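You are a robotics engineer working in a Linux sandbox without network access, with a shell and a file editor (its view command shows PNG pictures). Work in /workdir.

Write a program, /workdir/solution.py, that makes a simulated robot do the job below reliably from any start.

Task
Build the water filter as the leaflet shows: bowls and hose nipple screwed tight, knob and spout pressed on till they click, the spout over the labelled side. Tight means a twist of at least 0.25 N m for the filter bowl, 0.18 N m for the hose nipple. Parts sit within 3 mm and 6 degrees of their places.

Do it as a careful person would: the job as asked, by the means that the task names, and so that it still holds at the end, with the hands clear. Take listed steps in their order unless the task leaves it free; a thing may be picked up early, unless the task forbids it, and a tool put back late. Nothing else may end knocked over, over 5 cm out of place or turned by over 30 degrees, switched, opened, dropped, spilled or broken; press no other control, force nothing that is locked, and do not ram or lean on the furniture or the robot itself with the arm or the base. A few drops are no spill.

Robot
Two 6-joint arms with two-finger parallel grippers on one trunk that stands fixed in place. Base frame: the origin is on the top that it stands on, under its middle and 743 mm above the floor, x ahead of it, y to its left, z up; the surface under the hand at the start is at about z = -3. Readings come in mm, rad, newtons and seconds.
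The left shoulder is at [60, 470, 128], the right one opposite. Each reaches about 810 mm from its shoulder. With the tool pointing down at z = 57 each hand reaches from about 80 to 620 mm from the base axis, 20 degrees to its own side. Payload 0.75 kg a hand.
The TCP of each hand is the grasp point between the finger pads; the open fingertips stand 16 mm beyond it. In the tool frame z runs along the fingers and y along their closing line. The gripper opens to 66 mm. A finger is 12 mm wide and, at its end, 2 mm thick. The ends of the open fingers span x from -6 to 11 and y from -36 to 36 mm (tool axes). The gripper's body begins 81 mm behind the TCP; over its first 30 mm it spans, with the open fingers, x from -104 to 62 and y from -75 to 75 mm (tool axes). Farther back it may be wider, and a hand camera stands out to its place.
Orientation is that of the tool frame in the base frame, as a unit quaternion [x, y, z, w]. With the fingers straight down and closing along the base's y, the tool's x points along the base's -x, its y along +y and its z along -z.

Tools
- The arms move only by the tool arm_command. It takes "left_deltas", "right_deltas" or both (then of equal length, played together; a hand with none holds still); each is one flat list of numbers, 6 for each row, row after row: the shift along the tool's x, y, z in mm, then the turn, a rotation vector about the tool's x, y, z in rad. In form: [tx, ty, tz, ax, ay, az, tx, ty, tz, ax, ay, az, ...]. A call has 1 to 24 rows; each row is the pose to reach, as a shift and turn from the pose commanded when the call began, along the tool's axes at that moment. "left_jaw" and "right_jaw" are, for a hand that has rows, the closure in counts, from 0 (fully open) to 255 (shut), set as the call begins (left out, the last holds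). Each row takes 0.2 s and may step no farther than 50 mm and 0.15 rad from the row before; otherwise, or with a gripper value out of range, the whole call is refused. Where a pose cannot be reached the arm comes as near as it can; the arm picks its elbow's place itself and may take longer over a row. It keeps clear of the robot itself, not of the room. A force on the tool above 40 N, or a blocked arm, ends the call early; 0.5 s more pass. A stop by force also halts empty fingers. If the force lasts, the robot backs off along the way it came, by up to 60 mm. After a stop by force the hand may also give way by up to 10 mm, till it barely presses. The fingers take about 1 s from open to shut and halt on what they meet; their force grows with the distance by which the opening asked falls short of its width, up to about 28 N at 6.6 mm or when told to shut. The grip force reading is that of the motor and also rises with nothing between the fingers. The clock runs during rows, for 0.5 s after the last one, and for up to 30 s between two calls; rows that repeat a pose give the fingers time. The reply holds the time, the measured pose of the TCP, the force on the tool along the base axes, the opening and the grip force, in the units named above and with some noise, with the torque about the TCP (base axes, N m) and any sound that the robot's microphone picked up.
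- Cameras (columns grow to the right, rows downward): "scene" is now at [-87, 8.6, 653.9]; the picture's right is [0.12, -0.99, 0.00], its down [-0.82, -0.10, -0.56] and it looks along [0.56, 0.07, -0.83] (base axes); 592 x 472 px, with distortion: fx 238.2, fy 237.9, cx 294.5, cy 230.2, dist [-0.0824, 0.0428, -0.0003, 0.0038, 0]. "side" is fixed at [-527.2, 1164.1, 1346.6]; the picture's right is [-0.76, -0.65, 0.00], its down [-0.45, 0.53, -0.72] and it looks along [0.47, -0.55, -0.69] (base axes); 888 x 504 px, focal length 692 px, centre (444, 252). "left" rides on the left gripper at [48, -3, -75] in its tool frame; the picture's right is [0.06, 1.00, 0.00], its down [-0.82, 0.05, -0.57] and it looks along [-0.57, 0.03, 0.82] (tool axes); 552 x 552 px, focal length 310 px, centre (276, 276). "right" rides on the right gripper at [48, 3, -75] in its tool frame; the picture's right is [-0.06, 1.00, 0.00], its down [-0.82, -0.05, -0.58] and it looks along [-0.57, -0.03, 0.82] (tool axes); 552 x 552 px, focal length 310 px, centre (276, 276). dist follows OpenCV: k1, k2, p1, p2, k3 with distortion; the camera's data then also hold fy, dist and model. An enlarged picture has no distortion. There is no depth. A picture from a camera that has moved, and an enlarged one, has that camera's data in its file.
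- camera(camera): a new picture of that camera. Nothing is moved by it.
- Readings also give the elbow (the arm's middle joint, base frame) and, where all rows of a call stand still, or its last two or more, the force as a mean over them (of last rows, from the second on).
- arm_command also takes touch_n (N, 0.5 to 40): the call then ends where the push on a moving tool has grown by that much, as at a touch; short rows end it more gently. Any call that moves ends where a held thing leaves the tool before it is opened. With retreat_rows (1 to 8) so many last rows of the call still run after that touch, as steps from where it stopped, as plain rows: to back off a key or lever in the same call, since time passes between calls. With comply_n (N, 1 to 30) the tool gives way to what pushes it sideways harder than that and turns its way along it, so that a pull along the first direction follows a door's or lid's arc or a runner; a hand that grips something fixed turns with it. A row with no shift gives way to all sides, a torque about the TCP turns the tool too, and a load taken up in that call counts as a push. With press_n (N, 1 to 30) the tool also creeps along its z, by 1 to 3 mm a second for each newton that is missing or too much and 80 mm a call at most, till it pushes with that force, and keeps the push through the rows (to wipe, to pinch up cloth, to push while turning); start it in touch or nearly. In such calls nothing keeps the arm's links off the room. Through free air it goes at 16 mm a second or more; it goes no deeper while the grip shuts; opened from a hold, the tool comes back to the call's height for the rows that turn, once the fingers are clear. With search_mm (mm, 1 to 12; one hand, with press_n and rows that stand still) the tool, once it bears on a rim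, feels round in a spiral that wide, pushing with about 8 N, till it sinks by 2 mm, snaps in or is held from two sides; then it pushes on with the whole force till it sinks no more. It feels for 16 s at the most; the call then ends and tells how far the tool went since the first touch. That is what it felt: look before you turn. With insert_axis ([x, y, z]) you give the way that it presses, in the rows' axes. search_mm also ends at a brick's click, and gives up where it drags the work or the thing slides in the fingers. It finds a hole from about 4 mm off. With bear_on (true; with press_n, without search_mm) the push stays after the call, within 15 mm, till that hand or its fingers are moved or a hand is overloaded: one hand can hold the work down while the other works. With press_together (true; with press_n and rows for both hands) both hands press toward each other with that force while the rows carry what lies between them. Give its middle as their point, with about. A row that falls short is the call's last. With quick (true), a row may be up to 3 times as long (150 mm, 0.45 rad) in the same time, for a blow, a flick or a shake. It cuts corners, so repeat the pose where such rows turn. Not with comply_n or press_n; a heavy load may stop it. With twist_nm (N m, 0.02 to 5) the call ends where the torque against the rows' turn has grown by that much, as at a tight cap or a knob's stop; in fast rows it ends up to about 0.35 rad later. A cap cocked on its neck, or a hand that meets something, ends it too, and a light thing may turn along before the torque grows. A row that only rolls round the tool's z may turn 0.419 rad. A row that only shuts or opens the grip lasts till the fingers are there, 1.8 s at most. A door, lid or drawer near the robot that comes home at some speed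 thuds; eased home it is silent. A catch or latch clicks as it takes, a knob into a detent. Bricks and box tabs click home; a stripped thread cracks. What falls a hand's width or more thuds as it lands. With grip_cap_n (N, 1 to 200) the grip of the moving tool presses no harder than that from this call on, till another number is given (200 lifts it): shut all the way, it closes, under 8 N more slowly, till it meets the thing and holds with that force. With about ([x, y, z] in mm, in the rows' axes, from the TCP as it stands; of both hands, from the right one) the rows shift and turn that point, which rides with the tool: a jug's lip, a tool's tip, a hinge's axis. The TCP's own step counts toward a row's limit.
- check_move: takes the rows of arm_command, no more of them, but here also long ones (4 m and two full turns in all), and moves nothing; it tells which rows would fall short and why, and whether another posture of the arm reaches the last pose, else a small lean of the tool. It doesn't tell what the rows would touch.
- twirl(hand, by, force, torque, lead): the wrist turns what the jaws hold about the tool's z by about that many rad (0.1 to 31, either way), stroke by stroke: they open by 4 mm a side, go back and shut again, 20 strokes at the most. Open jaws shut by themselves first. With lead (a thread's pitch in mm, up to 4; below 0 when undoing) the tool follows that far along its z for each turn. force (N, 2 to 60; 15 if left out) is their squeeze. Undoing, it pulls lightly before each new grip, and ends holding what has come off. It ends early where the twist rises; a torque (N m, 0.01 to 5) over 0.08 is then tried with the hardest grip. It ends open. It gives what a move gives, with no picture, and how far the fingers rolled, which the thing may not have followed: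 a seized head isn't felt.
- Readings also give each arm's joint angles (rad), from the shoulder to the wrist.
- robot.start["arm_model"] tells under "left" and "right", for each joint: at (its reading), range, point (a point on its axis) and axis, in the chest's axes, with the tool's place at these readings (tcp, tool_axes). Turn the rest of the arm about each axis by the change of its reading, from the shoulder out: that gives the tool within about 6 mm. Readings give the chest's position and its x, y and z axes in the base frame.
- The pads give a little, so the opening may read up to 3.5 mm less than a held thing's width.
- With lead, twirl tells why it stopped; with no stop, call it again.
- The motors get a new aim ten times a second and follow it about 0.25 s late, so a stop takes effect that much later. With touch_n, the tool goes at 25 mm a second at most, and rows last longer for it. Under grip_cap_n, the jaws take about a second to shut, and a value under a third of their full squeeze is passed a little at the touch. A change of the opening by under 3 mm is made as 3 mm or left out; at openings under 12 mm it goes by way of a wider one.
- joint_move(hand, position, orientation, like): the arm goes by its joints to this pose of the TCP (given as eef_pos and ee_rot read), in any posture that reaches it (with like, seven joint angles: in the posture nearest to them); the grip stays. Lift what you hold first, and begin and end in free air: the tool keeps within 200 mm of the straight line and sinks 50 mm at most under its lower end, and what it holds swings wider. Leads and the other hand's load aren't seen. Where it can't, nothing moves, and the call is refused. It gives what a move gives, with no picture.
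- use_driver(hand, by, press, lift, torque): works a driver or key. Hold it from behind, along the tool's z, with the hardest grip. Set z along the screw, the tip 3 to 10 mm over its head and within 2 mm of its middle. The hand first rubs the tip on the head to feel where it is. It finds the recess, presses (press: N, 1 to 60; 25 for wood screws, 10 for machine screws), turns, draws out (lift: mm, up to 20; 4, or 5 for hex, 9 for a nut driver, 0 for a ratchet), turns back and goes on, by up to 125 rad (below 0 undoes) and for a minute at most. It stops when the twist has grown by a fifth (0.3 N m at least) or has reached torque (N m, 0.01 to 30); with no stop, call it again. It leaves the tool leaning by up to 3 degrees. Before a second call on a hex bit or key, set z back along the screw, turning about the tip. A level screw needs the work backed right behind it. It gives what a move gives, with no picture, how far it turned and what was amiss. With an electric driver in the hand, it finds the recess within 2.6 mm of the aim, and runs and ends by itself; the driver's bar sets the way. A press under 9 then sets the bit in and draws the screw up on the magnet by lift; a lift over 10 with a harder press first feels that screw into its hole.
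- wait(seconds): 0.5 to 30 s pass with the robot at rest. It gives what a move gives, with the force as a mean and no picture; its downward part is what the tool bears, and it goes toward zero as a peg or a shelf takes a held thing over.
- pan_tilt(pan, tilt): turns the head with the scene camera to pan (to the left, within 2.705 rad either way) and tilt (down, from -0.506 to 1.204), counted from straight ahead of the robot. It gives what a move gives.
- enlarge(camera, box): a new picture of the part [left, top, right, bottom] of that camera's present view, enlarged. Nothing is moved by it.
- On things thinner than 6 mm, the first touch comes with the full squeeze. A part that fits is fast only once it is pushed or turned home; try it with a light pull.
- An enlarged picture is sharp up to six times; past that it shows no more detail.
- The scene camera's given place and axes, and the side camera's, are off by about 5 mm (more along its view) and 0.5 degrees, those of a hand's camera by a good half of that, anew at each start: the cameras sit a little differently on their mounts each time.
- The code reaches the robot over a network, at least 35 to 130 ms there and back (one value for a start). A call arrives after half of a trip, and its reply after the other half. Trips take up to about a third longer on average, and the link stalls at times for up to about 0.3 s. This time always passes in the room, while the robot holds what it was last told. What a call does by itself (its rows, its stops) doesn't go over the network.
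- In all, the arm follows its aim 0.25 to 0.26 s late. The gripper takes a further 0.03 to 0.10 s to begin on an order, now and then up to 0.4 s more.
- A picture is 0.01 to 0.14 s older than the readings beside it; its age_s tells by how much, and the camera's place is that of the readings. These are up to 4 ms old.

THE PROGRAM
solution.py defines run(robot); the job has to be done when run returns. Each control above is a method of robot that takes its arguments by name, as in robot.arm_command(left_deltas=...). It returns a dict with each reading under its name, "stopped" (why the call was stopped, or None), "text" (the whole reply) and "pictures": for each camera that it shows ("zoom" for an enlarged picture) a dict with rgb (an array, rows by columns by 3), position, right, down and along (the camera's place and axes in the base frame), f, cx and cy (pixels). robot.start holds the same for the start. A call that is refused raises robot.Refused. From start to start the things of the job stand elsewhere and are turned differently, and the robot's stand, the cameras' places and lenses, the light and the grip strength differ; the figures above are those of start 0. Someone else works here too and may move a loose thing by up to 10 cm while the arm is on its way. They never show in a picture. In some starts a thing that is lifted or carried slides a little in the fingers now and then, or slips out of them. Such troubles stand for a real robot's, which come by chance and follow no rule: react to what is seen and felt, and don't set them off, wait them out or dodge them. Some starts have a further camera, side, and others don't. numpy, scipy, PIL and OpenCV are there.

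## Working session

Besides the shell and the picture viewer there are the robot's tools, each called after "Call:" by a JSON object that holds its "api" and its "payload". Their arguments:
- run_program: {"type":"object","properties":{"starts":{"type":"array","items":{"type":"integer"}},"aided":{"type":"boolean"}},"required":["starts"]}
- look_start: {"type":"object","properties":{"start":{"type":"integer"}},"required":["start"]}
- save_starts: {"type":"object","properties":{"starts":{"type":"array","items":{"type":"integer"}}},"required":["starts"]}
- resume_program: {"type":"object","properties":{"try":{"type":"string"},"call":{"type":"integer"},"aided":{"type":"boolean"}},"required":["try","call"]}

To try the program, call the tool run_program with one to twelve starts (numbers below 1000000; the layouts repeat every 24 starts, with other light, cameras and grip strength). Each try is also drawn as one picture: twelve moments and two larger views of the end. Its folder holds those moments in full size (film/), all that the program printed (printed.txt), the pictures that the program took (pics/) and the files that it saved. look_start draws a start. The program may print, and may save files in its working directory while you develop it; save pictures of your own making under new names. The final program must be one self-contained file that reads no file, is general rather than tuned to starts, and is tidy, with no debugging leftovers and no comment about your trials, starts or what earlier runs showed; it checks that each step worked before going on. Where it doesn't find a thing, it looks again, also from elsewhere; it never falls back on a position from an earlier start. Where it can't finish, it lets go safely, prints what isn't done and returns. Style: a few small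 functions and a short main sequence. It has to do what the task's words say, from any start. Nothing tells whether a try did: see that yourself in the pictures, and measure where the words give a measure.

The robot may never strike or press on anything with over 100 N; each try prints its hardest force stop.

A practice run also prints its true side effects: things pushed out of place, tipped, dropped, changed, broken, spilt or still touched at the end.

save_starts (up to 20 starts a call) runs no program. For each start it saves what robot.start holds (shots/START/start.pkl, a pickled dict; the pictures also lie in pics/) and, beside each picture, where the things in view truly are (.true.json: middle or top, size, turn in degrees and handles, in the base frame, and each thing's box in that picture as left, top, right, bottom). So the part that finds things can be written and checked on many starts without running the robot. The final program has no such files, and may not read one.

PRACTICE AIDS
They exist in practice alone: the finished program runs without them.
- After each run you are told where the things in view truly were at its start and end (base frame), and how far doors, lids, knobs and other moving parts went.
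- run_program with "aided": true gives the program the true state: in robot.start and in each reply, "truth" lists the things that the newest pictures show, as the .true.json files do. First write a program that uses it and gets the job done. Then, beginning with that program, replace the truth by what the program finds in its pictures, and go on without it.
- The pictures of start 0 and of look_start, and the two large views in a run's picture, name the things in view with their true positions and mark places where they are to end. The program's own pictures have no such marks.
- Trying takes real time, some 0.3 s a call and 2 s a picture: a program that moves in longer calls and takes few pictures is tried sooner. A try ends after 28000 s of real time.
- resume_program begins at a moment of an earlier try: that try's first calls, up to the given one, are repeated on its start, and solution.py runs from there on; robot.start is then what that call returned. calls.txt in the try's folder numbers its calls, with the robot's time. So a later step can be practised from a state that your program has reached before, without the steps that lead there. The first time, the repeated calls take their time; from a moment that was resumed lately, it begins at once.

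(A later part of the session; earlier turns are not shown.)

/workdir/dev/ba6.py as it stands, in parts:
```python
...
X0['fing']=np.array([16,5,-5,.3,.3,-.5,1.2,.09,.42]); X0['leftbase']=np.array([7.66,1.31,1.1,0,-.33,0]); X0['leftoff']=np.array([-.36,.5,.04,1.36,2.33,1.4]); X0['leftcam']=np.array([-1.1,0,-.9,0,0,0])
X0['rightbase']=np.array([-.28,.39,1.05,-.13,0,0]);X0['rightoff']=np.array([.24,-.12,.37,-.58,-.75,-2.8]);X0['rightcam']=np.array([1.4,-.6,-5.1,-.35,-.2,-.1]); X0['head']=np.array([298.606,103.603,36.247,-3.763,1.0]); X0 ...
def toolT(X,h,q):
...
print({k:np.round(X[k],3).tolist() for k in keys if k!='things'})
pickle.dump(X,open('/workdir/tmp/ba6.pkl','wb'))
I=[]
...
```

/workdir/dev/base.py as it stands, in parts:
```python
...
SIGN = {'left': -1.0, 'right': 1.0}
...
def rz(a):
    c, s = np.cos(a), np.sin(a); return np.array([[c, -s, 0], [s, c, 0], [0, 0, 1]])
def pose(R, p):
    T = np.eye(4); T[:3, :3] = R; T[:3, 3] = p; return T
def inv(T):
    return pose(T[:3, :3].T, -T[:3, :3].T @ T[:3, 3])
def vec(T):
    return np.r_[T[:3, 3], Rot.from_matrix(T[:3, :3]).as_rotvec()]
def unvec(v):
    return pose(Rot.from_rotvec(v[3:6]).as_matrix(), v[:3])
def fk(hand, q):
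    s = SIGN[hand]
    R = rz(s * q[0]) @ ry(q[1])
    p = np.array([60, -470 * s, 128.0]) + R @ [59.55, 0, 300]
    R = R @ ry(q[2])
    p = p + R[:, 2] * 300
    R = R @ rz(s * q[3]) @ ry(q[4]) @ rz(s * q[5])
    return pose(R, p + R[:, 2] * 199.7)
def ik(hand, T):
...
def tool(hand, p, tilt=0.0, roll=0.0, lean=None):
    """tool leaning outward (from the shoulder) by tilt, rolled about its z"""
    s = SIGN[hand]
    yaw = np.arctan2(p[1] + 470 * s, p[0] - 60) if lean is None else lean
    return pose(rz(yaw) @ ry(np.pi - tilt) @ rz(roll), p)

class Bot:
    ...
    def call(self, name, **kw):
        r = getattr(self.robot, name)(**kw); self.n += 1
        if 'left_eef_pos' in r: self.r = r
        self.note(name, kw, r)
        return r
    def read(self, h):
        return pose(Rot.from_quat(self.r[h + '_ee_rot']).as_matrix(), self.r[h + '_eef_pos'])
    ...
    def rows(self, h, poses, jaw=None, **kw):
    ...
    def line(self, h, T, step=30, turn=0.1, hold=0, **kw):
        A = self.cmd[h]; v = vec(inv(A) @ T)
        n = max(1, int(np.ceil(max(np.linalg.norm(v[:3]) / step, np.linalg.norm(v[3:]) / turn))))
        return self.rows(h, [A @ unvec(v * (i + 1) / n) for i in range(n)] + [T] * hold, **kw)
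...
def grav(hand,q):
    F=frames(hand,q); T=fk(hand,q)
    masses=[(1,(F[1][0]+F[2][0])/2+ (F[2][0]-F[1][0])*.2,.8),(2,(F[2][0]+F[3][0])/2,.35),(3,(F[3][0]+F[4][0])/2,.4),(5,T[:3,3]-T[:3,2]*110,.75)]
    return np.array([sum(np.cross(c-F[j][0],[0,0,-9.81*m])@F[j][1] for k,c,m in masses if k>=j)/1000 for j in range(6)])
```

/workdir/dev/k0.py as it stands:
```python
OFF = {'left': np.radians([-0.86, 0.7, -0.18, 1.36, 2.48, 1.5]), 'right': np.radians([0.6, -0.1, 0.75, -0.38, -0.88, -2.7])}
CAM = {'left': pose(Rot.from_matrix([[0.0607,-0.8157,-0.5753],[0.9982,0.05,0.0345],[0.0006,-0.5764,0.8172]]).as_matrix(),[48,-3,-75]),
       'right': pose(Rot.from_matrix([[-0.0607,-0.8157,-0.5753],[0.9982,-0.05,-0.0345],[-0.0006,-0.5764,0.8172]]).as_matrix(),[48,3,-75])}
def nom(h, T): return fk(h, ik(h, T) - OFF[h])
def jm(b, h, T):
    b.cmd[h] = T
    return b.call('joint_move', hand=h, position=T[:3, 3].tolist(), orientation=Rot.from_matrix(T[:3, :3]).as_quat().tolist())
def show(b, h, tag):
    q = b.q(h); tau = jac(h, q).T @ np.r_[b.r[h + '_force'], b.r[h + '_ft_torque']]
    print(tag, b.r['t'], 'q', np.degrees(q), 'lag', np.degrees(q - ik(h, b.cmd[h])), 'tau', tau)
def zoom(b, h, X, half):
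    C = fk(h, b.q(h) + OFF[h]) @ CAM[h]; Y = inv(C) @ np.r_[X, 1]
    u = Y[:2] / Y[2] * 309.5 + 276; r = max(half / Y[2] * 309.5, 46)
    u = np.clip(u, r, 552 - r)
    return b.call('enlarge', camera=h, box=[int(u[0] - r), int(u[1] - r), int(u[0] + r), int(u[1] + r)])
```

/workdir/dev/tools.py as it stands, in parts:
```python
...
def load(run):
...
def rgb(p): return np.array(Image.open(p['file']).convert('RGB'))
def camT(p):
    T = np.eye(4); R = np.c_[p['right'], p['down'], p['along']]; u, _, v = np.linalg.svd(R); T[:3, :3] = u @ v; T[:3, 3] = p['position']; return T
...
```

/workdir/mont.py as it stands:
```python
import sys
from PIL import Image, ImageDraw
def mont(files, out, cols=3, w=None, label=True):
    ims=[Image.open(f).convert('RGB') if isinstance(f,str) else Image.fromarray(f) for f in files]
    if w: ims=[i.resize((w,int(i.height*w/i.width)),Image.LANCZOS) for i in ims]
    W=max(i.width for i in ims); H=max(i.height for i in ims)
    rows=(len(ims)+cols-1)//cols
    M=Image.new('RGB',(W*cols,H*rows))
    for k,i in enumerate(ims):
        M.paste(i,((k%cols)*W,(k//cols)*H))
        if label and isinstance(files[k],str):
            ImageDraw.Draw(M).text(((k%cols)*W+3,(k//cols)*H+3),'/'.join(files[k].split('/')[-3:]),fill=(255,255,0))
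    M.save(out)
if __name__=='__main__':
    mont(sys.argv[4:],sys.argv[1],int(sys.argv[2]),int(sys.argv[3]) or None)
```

```bash
cd /workdir/dev; cat > lag2.py <<'E'
from tools import *
from base import *
d='/workdir/runs/006_start4'
log,_=load(d)
for h in ['left']:
    prev=None;synced=False
    for e in log:
        if e['name']=='joint_move' and e['kw']['hand']==h: synced=True
        if not synced or not (h+'_deltas' in e['kw'] or (e['name']=='joint_move' and e['kw']['hand']==h)): continue
        r=e['r']; q=ik(h,pose(Rot.from_quat(r[h+'_ee_rot']).as_matrix(),r[h+'_eef_pos'])); c=ik(h,e['cmd'][h])
        if prev is not None:
            print('dc',' '.join('%6.1f'%x for x in np.degrees(c-prev[1])),' dq',' '.join('%6.2f'%x for x in np.degrees(q-prev[0])),' lag',' '.join('%5.2f'%x for x in np.degrees(q-c)))
        prev=(q,c)
print(log[5]['r']['text'])
E
python3 lag2.py | head -42; python3 lag2.py | tail -22; head -c 1200 ../shots/0/pics/000_scene.true.json
```

```text
dc    0.0    0.0    0.0    0.0    0.0    0.0  dq   0.00  -0.01   0.03   0.00  -0.02   0.00  lag -0.40  0.90 -0.05 -0.00 -0.01 -0.17
dc    0.0    0.0    0.0    0.0    0.0    0.0  dq   0.00   0.00   0.00   0.00   0.00   0.00  lag -0.40  0.90 -0.05 -0.00 -0.01 -0.17
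dc    0.0    0.0    0.0    0.0    0.0    0.0  dq   0.00   0.00   0.00   0.00   0.00   0.00  lag -0.40  0.90 -0.05 -0.00 -0.01 -0.17
dc    0.0    0.0    0.0    0.0    0.0    0.0  dq   0.00   0.00   0.00   0.00   0.00   0.00  lag -0.40  0.90 -0.05 -0.00 -0.01 -0.17
dc  -18.3  -34.1   37.1   -0.0  -30.2   21.6  dq -17.58 -34.36  36.78  -0.01 -29.71  21.53  lag  0.30  0.61 -0.40 -0.01  0.51 -0.20
dc    1.5   -1.5   -1.5    1.5   -1.5   -1.5  dq   0.79  -1.88  -0.04   1.57  -1.69  -0.96  lag -0.41  0.23  1.05  0.06  0.32  0.34
dc    0.3   -0.3   -0.3    0.3   -0.3   -0.3  dq   0.79  -0.47  -0.29   0.08  -0.58  -0.37  lag  0.08  0.06  1.07 -0.16  0.04  0.27
dc    0.3   -0.3   -0.3    0.3   -0.3   -0.3  dq   0.32  -0.39  -0.24   0.46  -0.17  -0.23  lag  0.10 -0.03  1.13 -0.01  0.18  0.34
dc    0.1   -0.1   -0.1    0.1   -0.1   -0.1  dq  -0.72  -0.00  -0.03   0.70  -0.21  -1.27  lag -0.72  0.07  1.20  0.60  0.07 -0.83
dc    0.1   -0.1   -0.1    0.1   -0.1   -0.1  dq   0.70  -0.19   0.01  -0.56  -0.06   0.67  lag -0.12 -0.02  1.31 -0.06  0.11 -0.07
dc    0.0    0.0    0.0    0.0    0.0    0.0  dq   0.15  -0.03   0.01  -0.08   0.02   0.15  lag  0.04 -0.05  1.32 -0.15  0.13  0.08
dc   51.1   64.4  -58.6   -2.3   12.9    0.2  dq  50.44  64.89 -58.27  -2.09  12.17   0.03  lag -0.60  0.42  1.68  0.06 -0.57 -0.13
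dc   -1.5    1.5   -1.5   -1.5   -1.5   -1.5  dq  -0.57   1.65  -2.15  -1.46  -0.64  -1.04  lag  0.32  0.57  1.03  0.10  0.29  0.33
dc   -0.3    0.3   -0.3   -0.3   -0.3   -0.3  dq  -0.37   0.23  -0.19  -0.20  -0.24  -0.54  lag  0.25  0.49  1.14  0.20  0.36  0.08
dc   -0.3    0.3   -0.3   -0.3   -0.3   -0.3  dq  -0.26   0.15  -0.19  -0.23  -0.63  -0.17  lag  0.29  0.34  1.25  0.28  0.03  0.21
dc   -0.1    0.1   -0.1   -0.1   -0.1   -0.1  dq  -0.12   0.29  -0.43  -0.12   0.11  -0.18  lag  0.27  0.54  0.92  0.25  0.23  0.13
dc   -0.1    0.1   -0.1   -0.1   -0.1   -0.1  dq  -0.22  -0.05   0.07   0.00  -0.10  -0.33  lag  0.15  0.39  1.08  0.35  0.23 -0.10
dc    0.0    0.0    0.0    0.0    0.0    0.0  dq   0.00   0.00   0.00   0.00   0.00   0.00  lag  0.15  0.39  1.08  0.35  0.23 -0.10
dc    9.3  -31.2   41.2    2.3    0.2  -45.9  dq   8.93 -30.40  39.63   1.83   0.36 -45.17  lag -0.20  1.20 -0.48 -0.12  0.36  0.64
dc   -1.5   -1.5   -1.5   -1.5   -1.5    1.5  dq  -1.09  -1.87  -0.11  -1.13  -1.65   0.73  lag  0.21  0.83  0.92  0.25  0.21 -0.14
dc   -0.3   -0.3   -0.3   -0.3   -0.3    0.3  dq  -0.64  -0.05  -0.45  -0.15  -0.04  -0.16  lag -0.13  1.07  0.77  0.40  0.48 -0.60
dc   -0.3   -0.3   -0.3   -0.3   -0.3    0.3  dq  -0.02  -0.64  -0.10  -0.76  -0.58   0.84  lag  0.15  0.73  0.96 -0.06  0.20 -0.06
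dc   -0.1   -0.1   -0.1   -0.1   -0.1    0.1  dq  -0.09   0.02  -0.11   0.08  -0.06  -0.09  lag  0.16  0.86  0.95  0.12  0.24 -0.25
dc   -0.1   -0.1   -0.1   -0.1   -0.1    0.1  dq  -0.13  -0.19  -0.15  -0.05  -0.39   0.11  lag  0.14  0.76  0.90  0.17 -0.05 -0.24
dc    0.0    0.0    0.0    0.0    0.0    0.0  dq   0.00   0.00   0.00   0.00   0.00   0.00  lag  0.14  0.76  0.90  0.17 -0.05 -0.24
dc  -46.1    8.0   -8.3    2.3    6.8   65.3  dq -45.71   7.37  -8.03   1.95   6.78  65.27  lag  0.48  0.11  1.21 -0.19 -0.07 -0.25
dc   -1.5    1.5   -1.5    1.5   -1.5   -1.5  dq  -1.54   1.60  -1.70   1.38  -1.20  -0.93  lag  0.44  0.21  1.01 -0.31  0.24  0.32
dc   -0.3    0.3   -0.3    0.3   -0.3   -0.3  dq  -0.13   0.28  -0.20   0.20  -0.45  -0.24  lag  0.61  0.19  1.11 -0.40  0.09  0.38
dc   -0.3    0.3   -0.3    0.3   -0.3   -0.3  dq  -0.41   0.48  -0.56   0.67  -0.01  -0.35  lag  0.50  0.37  0.85 -0.04  0.38  0.33
dc   -0.1    0.1   -0.1    0.1   -0.1   -0.1  dq  -0.08   0.06  -0.16  -0.07  -0.25  -0.09  lag  0.51  0.33  0.79 -0.20  0.23  0.34
dc   -0.1    0.1   -0.1    0.1   -0.1   -0.1  dq  -0.17   0.04   0.05   0.13  -0.14  -0.27  lag  0.45  0.27  0.94 -0.17  0.19  0.17
dc    0.0    0.0    0.0    0.0    0.0    0.0  dq  -0.09   0.04  -0.15   0.05  -0.04  -0.08  lag  0.36  0.31  0.79 -0.11  0.15  0.09
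dc    6.6  -28.5   22.0   -2.3   -9.5   16.2  dq   6.72 -28.04  20.75  -2.43  -9.16  16.65  lag  0.49  0.76 -0.45 -0.24  0.53  0.57
dc    1.5    1.5    1.5   -1.5   -1.5   -1.5  dq   0.22   0.88   1.81  -0.90  -1.62  -2.35  lag -0.79  0.13 -0.14  0.35  0.41 -0.28
dc    0.3    0.3    0.3   -0.3   -0.3   -0.3  dq   0.26   0.36   0.38  -0.22  -0.53  -0.44  lag -0.82  0.20 -0.06  0.43  0.18 -0.42
dc    0.3    0.3    0.3   -0.3   -0.3   -0.3  dq   0.83  -0.00   0.63  -0.45  -0.56   0.12  lag -0.30 -0.11  0.28  0.29 -0.08  0.00
dc    0.1    0.1    0.1   -0.1   -0.1   -0.1  dq   0.77   0.12   0.04  -0.77   0.07   0.17  lag  0.37 -0.09  0.22 -0.39  0.09  0.27
dc    0.1    0.1    0.1   -0.1   -0.1   -0.1  dq  -0.07   0.05  -0.01   0.08   0.05   0.04  lag  0.20 -0.14  0.10 -0.21  0.24  0.41
dc    0.0    0.0    0.0    0.0    0.0    0.0  dq   0.00   0.00   0.00   0.00   0.00   0.00  lag  0.20 -0.14  0.10 -0.21  0.24  0.41
dc  -10.1    8.3  -11.2    2.3   19.4  -89.4  dq  -9.84   8.40 -10.16   2.46  19.16 -89.50  lag  0.49 -0.07  1.19 -0.05 -0.04  0.32
dc    1.5    1.5    1.5    1.5    1.5    1.5  dq   0.29   1.70   0.30   1.37   1.54   0.35  lag -0.72  0.12 -0.01 -0.18  0.00 -0.83
dc    0.3    0.3    0.3    0.3    0.3    0.3  dq   0.56   0.42   0.33   0.31   0.32   0.61  lag -0.45  0.24  0.02 -0.17  0.02 -0.51
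left_eef_pos: [253.6, 349.6, 326.7]
left_ee_rot: [0.276, 0.961, 0.002, -0.007]
left_force: [5.5, -2.6, 4.5]
left_mean force: [5.2, -2.51, 5.23]
left_ft_torque: [0.0, -0.12, 0.04]
left_opening: 66.0
left_gripper_force: 0.0
left_joint angles: [0.557, -0.37, 0.0, 1.611, 0.0, 1.916, -0.003]
left_elbow: [15.0, 498.0, 428.8]
right_eef_pos: [394.6, -469.5, 202.4]
right_ee_rot: [-0.005, 1.0, -0.001, -0.009]
right_force: [-1.4, -0.3, -0.5]
right_mean force: [-2.31, 0.5, -1.29]
right_ft_torque: [-0.04, -0.07, 0.0]
right_opening: 66.0
right_gripper_force: 0.1
right_joint angles: [0.003, -0.066, 0.0, 1.735, -0.002, 1.492, -0.007]
right_elbow: [99.9, -470.0, 431.1]
left joints allow a turn about the tool's z of: [2.967, -2.967]
chest position: [-0.0, -0.1, 128.1]
chest axes: [[1.0, 0.0, 0.0], [0.0, 1.0, 0.0], [0.0, 0.0, 1.0]]
head pan, tilt: [0.129, 1.009]
{"time_s": 0.0, "things": [{"name": "rubber seal", "centre": [242.0, 575.0, 16.0], "size": [65.0, 65.0, 4.0], "yaw": -91.0, "tilt": 0, "foot_top_z": [14.0, 18.0], "box": [122, 233, 143, 251]}, {"name": "sediment cartridge", "centre": [477.0, 290.0, 50.0], "size": [45.0, 45.0, 106.0], "yaw": -60.0, "tilt": 0, "foot_top_z": [-3.0, 104.0], "box": [224, 173, 242, 203]}, {"name": "end plug", "centre": [95.0, -93.0, 11.0], "size": [32.0, 32.0, 27.0], "yaw": -56.0, "tilt": 0, "foot_top_z": [-3.0, 24.0], "box": [334, 310, 346, 322]}, {"name": "rubber seal", "centre": [241.0, 495.0, 16.0], "size": [65.0, 65.0, 4.0], "yaw": -91.0, "tilt": 0, "foot_top_z": [14.0, 18.0], "box": [145, 236, 166, 253]}, {"name": "carbon cartridge", "centre": [475.0, 401.0, 50.0], "size": [45.0, 45.0, 106.0], "yaw": -105.0, "tilt": 0, "foot_top_z": [-3.0, 104.0], "box": [191, 171, 214, 202]}, {"name": "end plug", "centre": [423.0, -52.0, 11.0], "size": [32.0, 32.0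, 27.0], "yaw": -90.0, "tilt": 0, "foot_top_z": [-3.0, 24.0], "box": [324, 213, 334, 221]}, {"name": "rubber seal", "centre": [239.0, 414.0, 16.0], "size": [65.0, 65.0, 4.0], "yaw": -91.0, "tilt": 0, "foot_top_z": [14.0, 18.0], "box": [168, 239, 188, 257]Exception ignored on flushing sys.stdout:
BrokenPipeError: [Errno 32] Broken pipe
```

```bash
cd /workdir/dev; cat > lag3.py <<'E'
from tools import *
from base import *
for d in sorted(glob.glob('/workdir/runs/006*')):
  log,_=load(d)
  for h in SIGN:
    prev=None;synced=False;R=[]
    for e in log:
        if e['name']=='joint_move' and e['kw']['hand']==h: synced=True
        if not synced or not (h+'_deltas' in e['kw'] or (e['name']=='joint_move' and e['kw']['hand']==h)): continue
        r=e['r']; T=pose(Rot.from_quat(r[h+'_ee_rot']).as_matrix(),r[h+'_eef_pos']); C=e['cmd'][h]; c=ik(h,C)
        er=np.r_[T[:3,3]-C[:3,3],np.degrees(Rot.from_matrix(T[:3,:3]@C[:3,:3].T).as_rotvec())]
        if prev is not None and .05<abs(np.degrees(c-prev[1])).max()<.35: R.append(np.r_[er-prev[0],abs(np.degrees(c-prev[1])).max(),len(e['kw'][h+'_deltas'])//6])
        prev=(er,c)
    R=np.array(R); print(d[-8:],h,R[:,:6].std(0),R[R[:,6]<.2,:6].std(0),R[R[:,7]>2,:6].std(0))
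print(R)
E
python3 lag3.py
```

```text
6_start0 left [0.62 0.53 0.52 0.15 0.16 0.16] [0.66 0.46 0.52 0.12 0.17 0.14] [0.71 0.49 0.5  0.2  0.11 0.14]
6_start0 right [0.55 0.56 0.6  0.21 0.17 0.16] [0.54 0.46 0.57 0.2  0.15 0.11] [0.7  0.78 0.51 0.24 0.14 0.17]
6_start4 left [0.55 0.65 0.56 0.21 0.19 0.2 ] [0.39 0.58 0.55 0.21 0.16 0.21] [0.7  0.77 0.59 0.22 0.23 0.19]
6_start4 right [0.51 0.44 0.73 0.13 0.2  0.15] [0.31 0.38 0.51 0.11 0.16 0.12] [0.68 0.37 1.19 0.15 0.25 0.13]
6_start7 left [0.55 0.53 0.57 0.22 0.15 0.17] [0.48 0.42 0.54 0.19 0.11 0.16] [0.66 0.47 0.78 0.26 0.12 0.11]
6_start7 right [0.43 0.58 0.55 0.18 0.15 0.17] [0.38 0.55 0.51 0.15 0.14 0.15] [0.55 0.72 0.63 0.21 0.2  0.24]
[[-0.21  0.18 -0.03  0.18 -0.15  0.2   0.3   1.  ]
 [ 0.91 -0.39 -1.43 -0.41  0.44 -0.12  0.3   6.  ]
 [-0.13 -0.22  1.13  0.11 -0.12 -0.15  0.1   1.  ]
 [ 0.17  0.18  1.03  0.02 -0.25  0.19  0.1   1.  ]
 [-0.85 -0.19 -0.23 -0.06  0.02 -0.05  0.3   1.  ]
 [-0.04 -0.49 -0.13  0.14  0.15  0.32  0.3   6.  ]
 [ 0.56 -0.5   0.16  0.22 -0.07  0.1   0.1   1.  ]
 [-0.14  0.4  -0.24 -0.13 -0.01 -0.02  0.1   1.  ]
 [ 0.09 -0.27  0.47 -0.2  -0.05  0.1   0.3   1.  ]
 [-0.64  0.53  0.26  0.19 -0.32 -0.13  0.3   6.  ]
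 [ 0.18  0.35 -0.58 -0.19  0.08 -0.18  0.1   1.  ]
 [ 0.18 -0.85  0.02 -0.04  0.06  0.31  0.1   1.  ]
 [-0.28 -0.2   1.06  0.1  -0.06 -0.12  0.3   1.  ]
 [-0.58  0.89 -0.94  0.01 -0.01  0.21  0.3   6.  ]
 [ 0.87 -0.54  0.49 -0.06  0.16 -0.3   0.1   1.  ]
 [-0.33 -0.24 -0.51 -0.13 -0.07  0.06  0.1   1.  ]
 [ 0.03  1.21  0.37 -0.28 -0.2   0.13  0.3   1.  ]
 [ 1.07 -1.33  0.73  0.23  0.03 -0.29  0.3   6.  ]
 [ 0.03  1.    1.1   0.19  0.04  0.03  0.1   1.  ]
 [-0.06 -0.09 -0.1   0.07 -0.08  0.01  0.1   1.  ]
 [ 0.37 -0.2  -0.01 -0.17 -0.11 -0.07  0.3   1.  ]
 [ 0.19  0.2   0.41  0.07 -0.09  0.23  0.3   6.  ]
 [-0.46 -0.16  0.07 -0.13  0.01 -0.04  0.1   1.  ]
 [ 0.44  0.14 -0.53  0.03 -0.02 -0.14  0.1   1.  ]
 [ 0.01  0.32  0.03  0.26 -0.02  0.02  0.3   1.  ]
 [ 0.44  1.13 -0.3  -0.22 -0.19  0.35  0.3   6.  ]
 [ 0.29  0.15  0.26  0.27 -0.19 -0.26  0.1   1.  ]
 [-0.01  0.05 -0.04  0.01  0.21 -0.16  0.1   1.  ]
 [-0.15 -0.16 -0.57 -0.13  0.11 -0.23  0.3   1.  ]
 [-0.04  0.46 -0.08  0.   -0.02  0.01  0.3   6.  ]
 [-0.51 -0.14 -0.19 -0.1   0.17  0.02  0.1   1.  ]
 [ 0.49  0.06  0.51  0.06 -0.15 -0.02  0.1   1.  ]
 [ 0.19 -0.36  0.3  -0.22 -0.09 -0.08  0.3   1.  ]
 [ 0.31 -0.06 -0.51  0.27  0.07 -0.33  0.3   6.  ]
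 [-0.03  0.68  0.16  0.1   0.12  0.03  0.1   1.  ]
 [-0.63 -1.52  0.06 -0.33 -0.29  0.03  0.1   1.  ]]
```

```bash
cd /workdir
ls runs/005_start0/pics/*.png | wc -l; python3 mont.py tmp/a.png 6 260 $(ls runs/005_start0/pics/*.png | head -30)
```

```text
46
```

View /workdir/tmp/a.png

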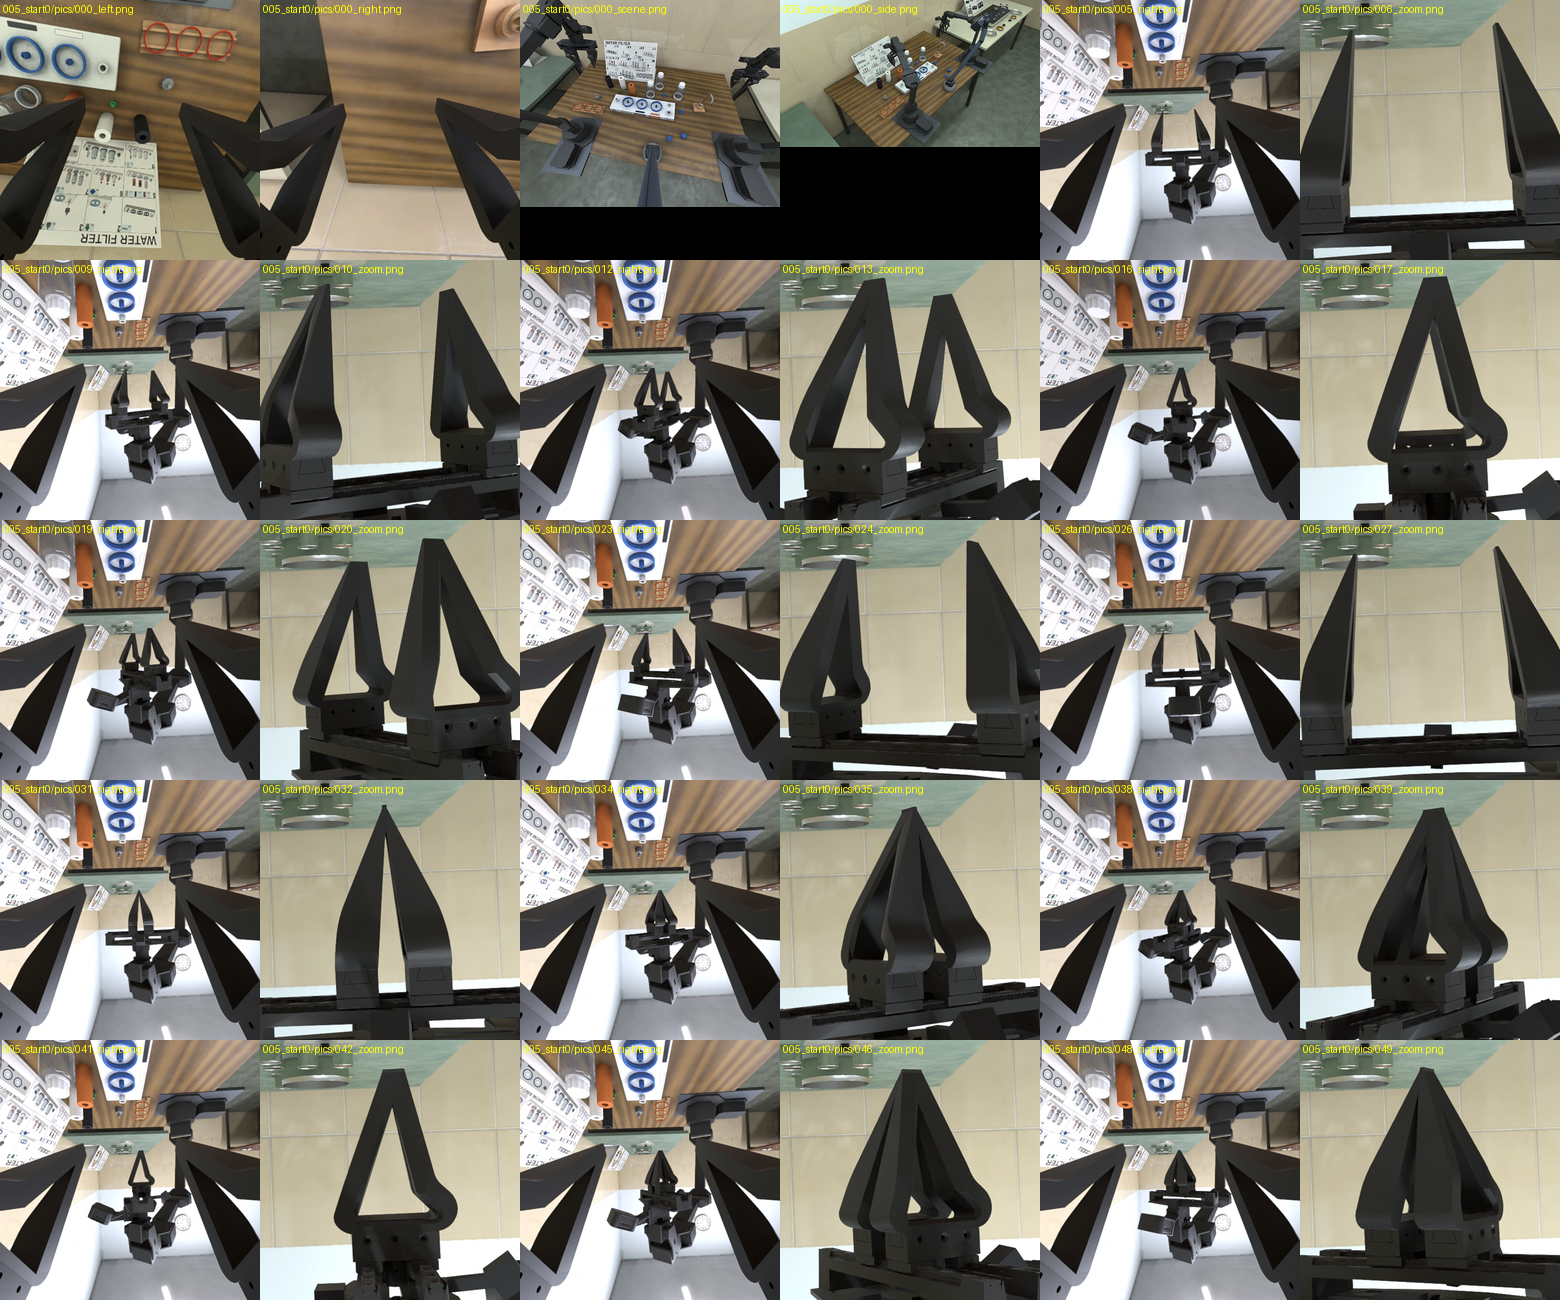

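```bash
cd /workdir/dev; cat > body.py <<'E'
from tools import *
from base import *
exec(open('k0.py').read())
X=pickle.load(open('/workdir/tmp/ba6.pkl','rb')); D=np.array([1,1,1]+[np.pi/180]*3)
def toolT(h,q):
    S=pose(np.eye(3),[60,-470*SIGN[h],128]); return S@unvec(X[h+'base']*D)@inv(S)@fk(h,q+np.radians(X[h+'off']))
I=[]
for p in load(5)[1]:
    n=p['file'].split('/')[-1][:3]
    if n not in('016','005','041','026'): continue
    s=p['state']; qr=ik('right',camT(p)@inv(CAM['right'])); ql=ik('left',pose(Rot.from_quat(s['left_ee_rot']).as_matrix(),s['left_eef_pos']))
    T=inv(toolT('left',ql))@toolT('right',qr)@CAM['right']@unvec(X['rightcam']*D)
    print(n,T[:3,3])
    ax=0 if n in('016','041') else 1
    a,z=np.meshgrid(np.arange(-130,130,1/3),np.arange(-260,30,1/3)); P=np.zeros(a.shape+(3,)); P[...,ax]=a; P[...,2]=z
    Y=(P-T[:3,3])@T[:3,:3]; uv=(Y[...,:2]/Y[...,2:]*p['f']+[p['cx']-.5,p['cy']-.5]).astype(np.float32)
    im=cv2.remap(rgb(p),uv[...,0],uv[...,1],cv2.INTER_CUBIC); im=(255*(im/255)**.5).astype(np.uint8)
    for v in range(-120,130,20): cv2.line(im,((v+130)*3,0),((v+130)*3,999),(255,0,0),1); cv2.putText(im,str(v),((v+130)*3,12),0,.4,(0,0,255))
    for v in range(-260,30,20): cv2.line(im,(0,(v+260)*3),(999,(v+260)*3),(255,0,0),1); cv2.putText(im,str(v),(0,(v+260)*3),0,.4,(0,0,255))
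    I.append(im)
mont(I[:2],'/workdir/tmp/a.png',2)
E
python3 body.py
```

```text
005 [315.84 -10.04 -31.99]
016 [  -7.96 -315.46  -31.17]
026 [-315.37    8.13  -32.03]
041 [  -9.72 -314.84  -31.15]
```

View /workdir/tmp/a.png

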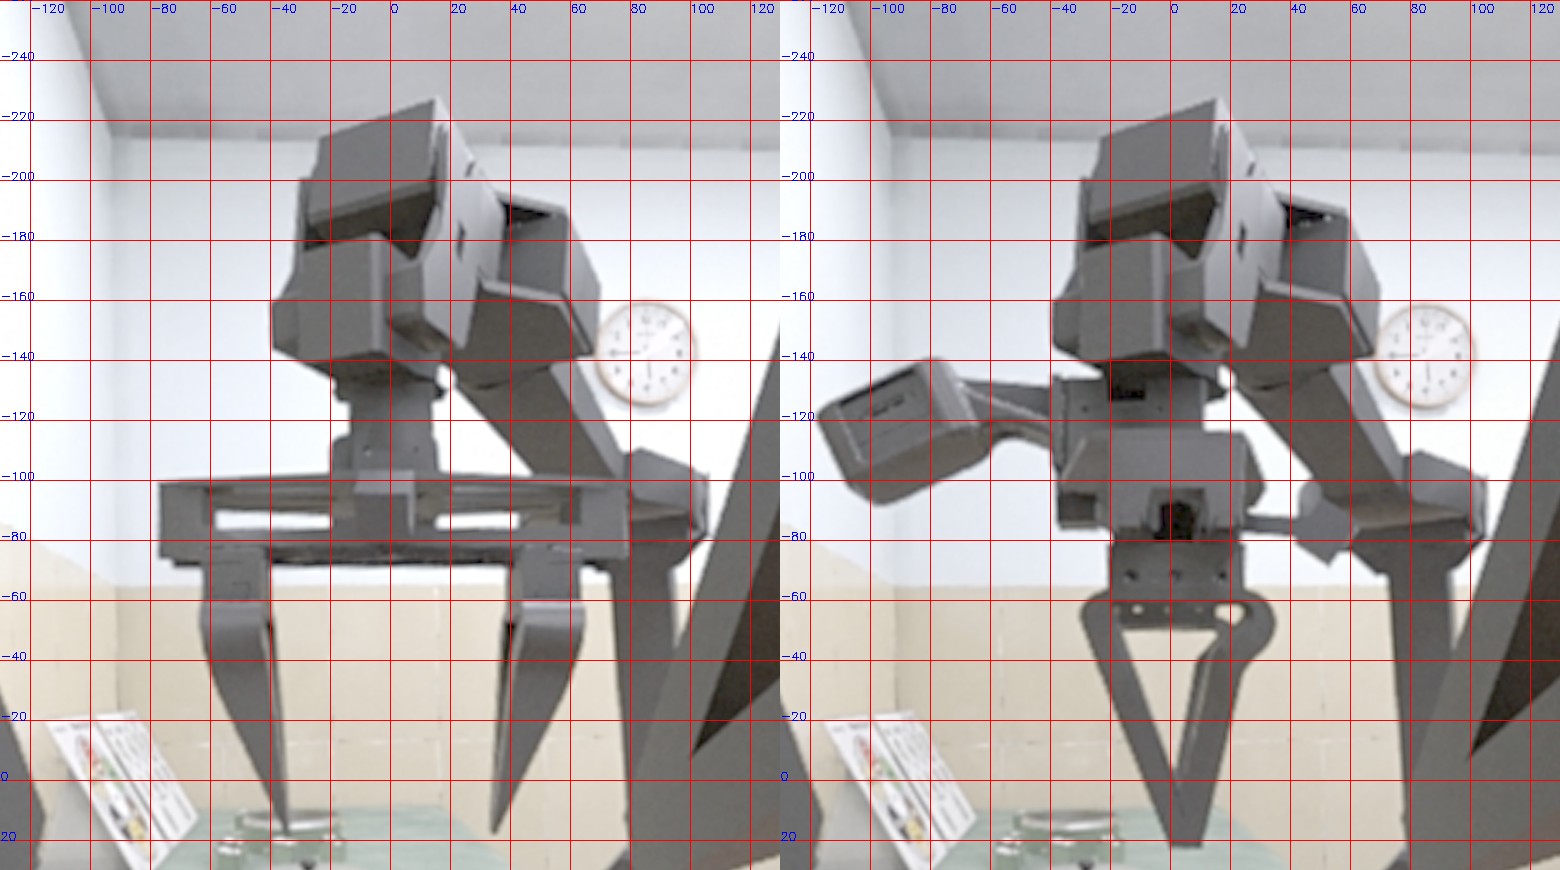

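```bash
cd /workdir
cat > dev/m0.py <<'E'
CAM = {'left': pose(Rot.from_matrix([[0.0607,-0.8157,-0.5753],[0.9982,0.05,0.0345],[0.0006,-0.5764,0.8172]]).as_matrix(),[48,-3,-75]),
       'right': pose(Rot.from_matrix([[-0.0607,-0.8157,-0.5753],[0.9982,-0.05,-0.0345],[-0.0006,-0.5764,0.8172]]).as_matrix(),[48,3,-75])}
D6 = np.array([1, 1, 1] + [np.pi / 180] * 3)
CAL = dict(leftoff=[-.359,.616,.012,1.406,2.357,1.68], leftcam=[-2.07,-.02,-.66,.066,.099,.19], leftbase=[7.87,1.75,.80,-.166,-.438,0], rightoff=[.193,.048,.327,-.603,-.737,-2.959], rightcam=[.15,-.56,-5.41,-.374,-.146,.053], rightbase=[-1.31,1.0,.90,-.055,-.136,0])
HEAD = pose(rz(np.radians(-3.72)), [298.55, 103.68, 36.30]); TABLE = -3.0
hp = lambda x, y, z=0: (HEAD @ [x, y, z, 1])[:3]
def shift(x=0, y=0, z=0): return pose(np.eye(3), [x, y, z])
def up(T, d): return shift(z=d) @ T
class Arm:
    def __init__(s, b, h):
        s.b, s.h = b, h
        S = shift(60, -470 * SIGN[h], 128)
        s.base = S @ unvec(CAL[h + 'base'] * D6) @ inv(S); s.off = np.radians(CAL[h + 'off']); s.mount = CAM[h] @ unvec(CAL[h + 'cam'] * D6)
        s.bias = np.zeros(6); s.band = np.radians([.4, .55, .4, .1, .14, .3]); s.way = np.zeros(6); s.goal = s.pose()
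    def angles(s, T):
        q = ik(s.h, inv(s.base) @ T); return None if q is None else q - s.off
    def read(s): return ik(s.h, s.b.read(s.h))
    def pose(s): return s.base @ fk(s.h, s.read() + s.off)
    def sag(s, q): return np.radians(grav(s.h, q) * [0, .16, .18, 0, .6, 0]) + s.bias
    def err(s):
        T = s.pose(); return np.r_[T[:3, 3] - s.goal[:3, 3], np.degrees(Rot.from_matrix(T[:3, :3] @ s.goal[:3, :3].T).as_rotvec())]
    def follow(s, Q, jaw=None, learn=True, **kw):
        at = s.read(); P = []
        for q in Q:
            s.way = np.sign(q - at) * (abs(q - at) > np.radians(.08)); at = np.where(s.way != 0, q, at)
            P.append(fk(s.h, q - s.sag(q) + s.band * s.way))
        r = s.b.rows(s.h, P, jaw, **kw); s.goal = s.base @ fk(s.h, Q[-1] + s.off)
        if learn and not r['stopped']:
            e = (s.read() - Q[-1]) * abs(s.way); s.bias += .5 * e; s.band = np.clip(s.band - .15 * e * s.way, 0, .02)
        return r
    def line(s, T, step=30, **kw):
        A = s.goal; v = vec(inv(A) @ T); n = max(1, int(np.ceil(max(np.linalg.norm(v[:3]) / step, np.linalg.norm(v[3:]) / .1))))
        return s.follow([s.angles(A @ unvec(v * (i + 1) / n)) for i in range(n)], **kw)
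    def joint(s, T, **kw):
        a, c = s.angles(s.goal), s.angles(T); n = 1
        while True:
            Q = [a + (c - a) * i / n for i in range(n + 1)]; P = [fk(s.h, q) for q in Q]
            D = np.array([vec(inv(x) @ y) for x, y in zip(P, P[1:])])
            if np.linalg.norm(D[:, :3], axis=1).max() < 35 and np.linalg.norm(D[:, 3:], axis=1).max() < .1: return s.follow(Q[1:], **kw)
            n += 1
    def settle(s, tol=.6, tag=''):
        E = [s.err()]
        for k in range(6):
            if np.linalg.norm(E[-1][:2]) < tol and abs(E[-1][2]) < 2 * tol: break
            s.line(s.goal); E.append(s.err())
        print(' settle', tag, len(E) - 1, E[0], E[-1])
    def sync(s):
        q = s.angles(s.goal); T = fk(s.h, q - s.sag(q)); s.b.cmd[s.h] = T
        return s.b.call('joint_move', hand=s.h, position=T[:3, 3].tolist(), orientation=Rot.from_matrix(T[:3, :3]).as_quat().tolist())
    def jaw(s, w, **kw):
        return s.b.rows(s.h, [s.b.cmd[s.h]], int(round(255 * (1 - w / 66))), **kw)
    def say(s, tag):
        r = s.b.r; h = s.h
        print(tag, 'n', s.b.n, 't', r['t'], 'err', s.err(), 'F', np.array(r[h + '_force']), 'M', r[h + '_ft_torque'], 'w', r[h + '_opening'], 'g', r[h + '_gripper_force'], r['stopped'], r.get('sound', ''))
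    def zoom(s, X, half):
        Y = inv(s.pose() @ s.mount) @ np.r_[X, 1]; u = Y[:2] / Y[2] * 309.5 + 276; r = min(max(half / Y[2] * 309.5, 46), 275); u = np.clip(u, r, 552 - r)
        return s.b.call('enlarge', camera=s.h, box=[int(u[0] - r), int(u[1] - r), int(u[0] + r), int(u[1] + r)])
def grip(h, p, tilt=0., roll=0., lean=None, x=3.5, z=13):
    return tool(h, p, tilt, roll, lean) @ shift(-x, 0, -z)
def truth(r, name):
    for t in (r.get('truth') or []):
        if name in t['name']: print('  truth', t['name'], t['centre'], 'head', (inv(HEAD) @ np.r_[t['centre'], 1])[:3], 'yaw', t['yaw'], 'tilt', t['tilt'])
def extra(r):
    print('  text:', [l for l in r['text'].split('\n') if not l.startswith(('left_', 'right_', 'chest', 'head', 'left joints', 'right joints'))])
def begin(b):
    A = {h: Arm(b, h) for h in SIGN}
    for a in A.values(): a.sync()
    return A['left'], A['right']
E
cat > dev/e5.py <<'E'
def main(b):
    L, R = begin(b)
    R.line(up(R.goal, 100)); R.joint(tool('right', [250, -560, 300]))
    G = grip('left', [418, 310, TABLE + 23.5], .35, 0, 0.)
    L.joint(up(G, 130) , jaw=160); L.line(up(G, 25)); L.settle(tag='pre'); L.zoom([418, 310, 15], 40)
    L.line(G, step=10); L.settle(tag='at'); L.zoom([418, 310, 15], 40)
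    r = L.jaw(0); L.say('shut'); extra(r)
    L.line(up(G, 130)); L.say('lift'); r = L.zoom((L.pose() @ [0, 0, 20, 1])[:3], 30); truth(r, 'sieve')
    P = grip('left', hp(-.3, 184.1, 19.9 - 14.8 + 23.5), .35, 0, -.5)
    L.joint(up(P, 80)); L.line(up(P, 22)); L.settle(tag='pre'); r = L.zoom(hp(-.3, 184.1, 25), 35); truth(r, 'sieve')
    r = L.line(up(P, -4), step=5, touch_n=3, learn=False); L.say('down'); extra(r)
    r = L.zoom(hp(-.3, 184.1, 25), 35); truth(r, 'sieve')
    L.jaw(25); L.say('open')
    b.rows('left', [up(b.cmd['left'], 20), up(b.cmd['left'], 40)]); L.goal = up(L.goal, 40); L.say('up40'); L.sync(); L.say('sync')
    r = L.zoom(hp(-.3, 184.1, 25), 35); truth(r, 'sieve')
    G = grip('left', [345, 463, TABLE + 14], x=1)
    L.line(up(L.goal, 50)); L.joint(up(G, 100), jaw=60); L.line(up(G, 45)); L.settle(tag='pre'); L.line(G, step=10); L.settle(tag='at')
    r = L.jaw(0); L.say('shut')
    L.line(up(G, 130)); L.say('lift'); r = L.zoom((L.pose() @ [0, 0, 10, 1])[:3], 40); truth(r, 'nipple')
    P = grip('left', hp(-.3, 184.1, 14), x=1)
    L.joint(up(P, 70)); L.line(up(P, 40)); L.settle(tag='pre'); r = L.zoom(hp(-.3, 184.1, 35), 45); truth(r, 'nipple')
    L.line(up(P, 25), step=5); L.settle(tag='pre2')
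    r = L.line(P, step=5, touch_n=5, learn=False); L.say('down'); extra(r)
    r = L.zoom(hp(-.3, 184.1, 25), 45); truth(r, 'nipple')
    for k in range(3):
        r = b.call('twirl', hand='left', by=12, force=25, torque=.25, lead=2); L.say('twirl'); extra(r)
        r = L.zoom(hp(-.3, 184.1, 25), 45); truth(r, 'nipple')
    b.rows('left', [up(b.cmd['left'], 30), up(b.cmd['left'], 60)]); L.goal = up(L.goal, 60); L.say('up')
    r = L.zoom(hp(-.3, 184.1, 25), 45)
E
cat dev/base.py dev/m0.py dev/e5.py > solution.py
```

```text
(no output)
```

Call:
{"api": "run_program", "payload": {"starts": [0], "aided": true}}

```text
start 0: the program ran to its end; ended at 88 s after 61 calls; force stops 0; side effects: none; picture: runs/007_start0/film.png
truly, at the start (base frame, mm): rubber seal middle [242.0, 575.0, 16.0], turned -91.0 degrees; sediment cartridge middle [477.0, 290.0, 50.0], turned -60.0 degrees; end plug middle [95.0, -93.0, 11.0], turned -56.0 degrees; rubber seal middle [241.0, 495.0, 16.0], turned -91.0 degrees; carbon cartridge middle [475.0, 401.0, 50.0], turned -105.0 degrees; end plug middle [423.0, -52.0, 11.0], turned -90.0 degrees; rubber seal middle [239.0, 414.0, 16.0], turned -91.0 degrees; clay cartridge middle [412.0, 197.0, 50.0], turned -95.0 degrees; end plug middle [290.0, -177.0, 11.0], turned -107.0 degrees; inlet sieve middle [418.0, 310.0, 12.0], turned -73.0 degrees; filter bowl middle [416.0, 57.0, 72.0], turned -60.0 degrees; filter bowl middle [510.0, -7.0, 72.0], turned -99.0 degrees; filter bowl middle [425.0, -155.0, 72.0], turned -55.0 degrees; hose nipple middle [345.0, 463.0, 21.0], turned -108.0 degrees; filter tap knob middle [119.0, -180.0, 9.0], turned -65.0 degrees; filter spout middle [307.0, -303.0, 107.0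], turned -87.0 degrees
truly, at the end (base frame, mm): rubber seal middle [242.0, 575.0, 16.0], turned -91.0 degrees; sediment cartridge middle [477.0, 290.0, 50.0], turned -60.0 degrees; end plug middle [95.0, -93.0, 11.0], turned -56.0 degrees; rubber seal middle [241.0, 495.0, 16.0], turned -91.0 degrees; carbon cartridge middle [475.0, 401.0, 50.0], turned -105.0 degrees; end plug middle [423.0, -52.0, 11.0], turned -90.0 degrees; rubber seal middle [239.0, 414.0, 16.0], turned -91.0 degrees; clay cartridge middle [412.0, 197.0, 50.0], turned -95.0 degrees; end plug middle [290.0, -177.0, 11.0], turned -107.0 degrees; inlet sieve middle [316.0, 451.0, 7.0], turned -124.0 degrees; filter bowl middle [416.0, 57.0, 72.0], turned -60.0 degrees; filter bowl middle [510.0, -7.0, 72.0], turned -99.0 degrees; filter bowl middle [425.0, -155.0, 72.0], turned -55.0 degrees; hose nipple middle [265.0, 258.0, 51.0], turned -109.0 degrees; filter tap knob middle [119.0, -180.0, 9.0], turned -65.0 degrees; filter spout middle [307.0, -303.0, 107.0], turned -87.0 degrees
0.02 -0.08  0.19] [-0.27 -0.39  0.08  0.14  0.03 -0.04]
shut n 36 t 33.8 err [-0.27 -0.68  0.28  0.15  0.03  0.07] F [-4.9  1.3 -0.2] M [-0.04, -0.09, 0.04] w 30.0 g 27.7 None 
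lift n 37 t 35.4 err [ 2.67  1.32  0.8  -0.12 -0.2   0.07] F [ 0.4 -0.6 -4.7] M [-0.03, -0.1, 0.05] w 30.0 g 27.5 None 
  truth hose nipple [347.0, 464.0, 151.0] head [ 24.97 362.7  114.7 ] yaw -108.0 tilt 0
 settle pre 3 [ 1.68  0.45  0.42  0.18 -0.05 -0.  ] [-0.42 -0.27  0.64 -0.11  0.17 -0.01]
  truth hose nipple [309.0, 288.0, 100.0] head [ -1.53 184.61  63.7 ] yaw -143.0 tilt 0
 settle pre2 6 [ 0.14 -1.02  4.61 -0.16 -0.06 -0.06] [ 0.24 -0.21  0.73 -0.12  0.04 -0.2 ]
STOPPED 52 stopped in row 1 (left hand): the force on the tool changed by as much as was asked; the commanded pose now lies on the row's line, as far along as the tool got
down n 52 t 48.2 err [ 0.25  0.03 25.49 -0.07 -0.22  0.07] F [-1.2  1.  -0.1] M [-0.07, -0.12, 0.07] w 30.0 g 27.8 stopped in row 1 (left hand): the force on the tool changed by as much as was asked; the commanded pose now lies on the row's line, as far along as the tool got 
  text: ['t: 48.2', "stopped in row 1 (left hand): the force on the tool changed by as much as was asked; the commanded pose now lies on the row's line, as far along as the tool got"]
  truth hose nipple [314.0, 285.0, 85.0] head [  3.65 181.94  48.7 ] yaw -141.0 tilt 26
twirl n 54 t 82.0 err [ 4.33 -2.8  26.33 -0.49  0.39 30.12] F [-0.9 -0.9  1.8] M [0.1, 0.1, 0.02] w 0.0 g 16.5 the grip shut on nothing 
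  text: ['t: 82.0', 'fingers rolled: 2.618', 'strokes: 2', 'stopped: the grip shut on nothing']
  truth hose nipple [265.0, 258.0, 51.0] head [-43.49 151.82  14.7 ] yaw -109.0 tilt 90
twirl n 56 t 84.2 err [ 4.33 -2.8  26.33 -0.49  0.39 30.12] F [ 0.  -1.   1.7] M [0.08, 0.07, -0.01] w 0.0 g 16.3 the jaws are shut, and hold nothing 
  text: ['t: 84.2', 'fingers rolled: 0.0', 'strokes: 0', 'stopped: the jaws are shut, and hold nothing']
  truth hose nipple [265.0, 258.0, 51.0] head [-43.49 151.82  14.7 ] yaw -109.0 tilt 90
twirl n 58 t 86.3 err [ 4.33 -2.8  26.33 -0.49  0.39 30.12] F [ 0.3 -1.   2.5] M [0.09, 0.06, 0.04] w 0.0 g 16.5 the jaws are shut, and hold nothing 
  text: ['t: 86.3', 'fingers rolled: 0.0', 'strokes: 0', 'stopped: the jaws are shut, and hold nothing']
  truth hose nipple [265.0, 258.0, 51.0] head [-43.49 151.82  14.7 ] yaw -109.0 tilt 90
up n 60 t 87.3 err [ 1.24 -0.7  16.32  0.55  1.2  29.88] F [-1.  -1.2 -4.6] M [0.03, -0.07, 0.07] w 0.0 g 16.3 None
```

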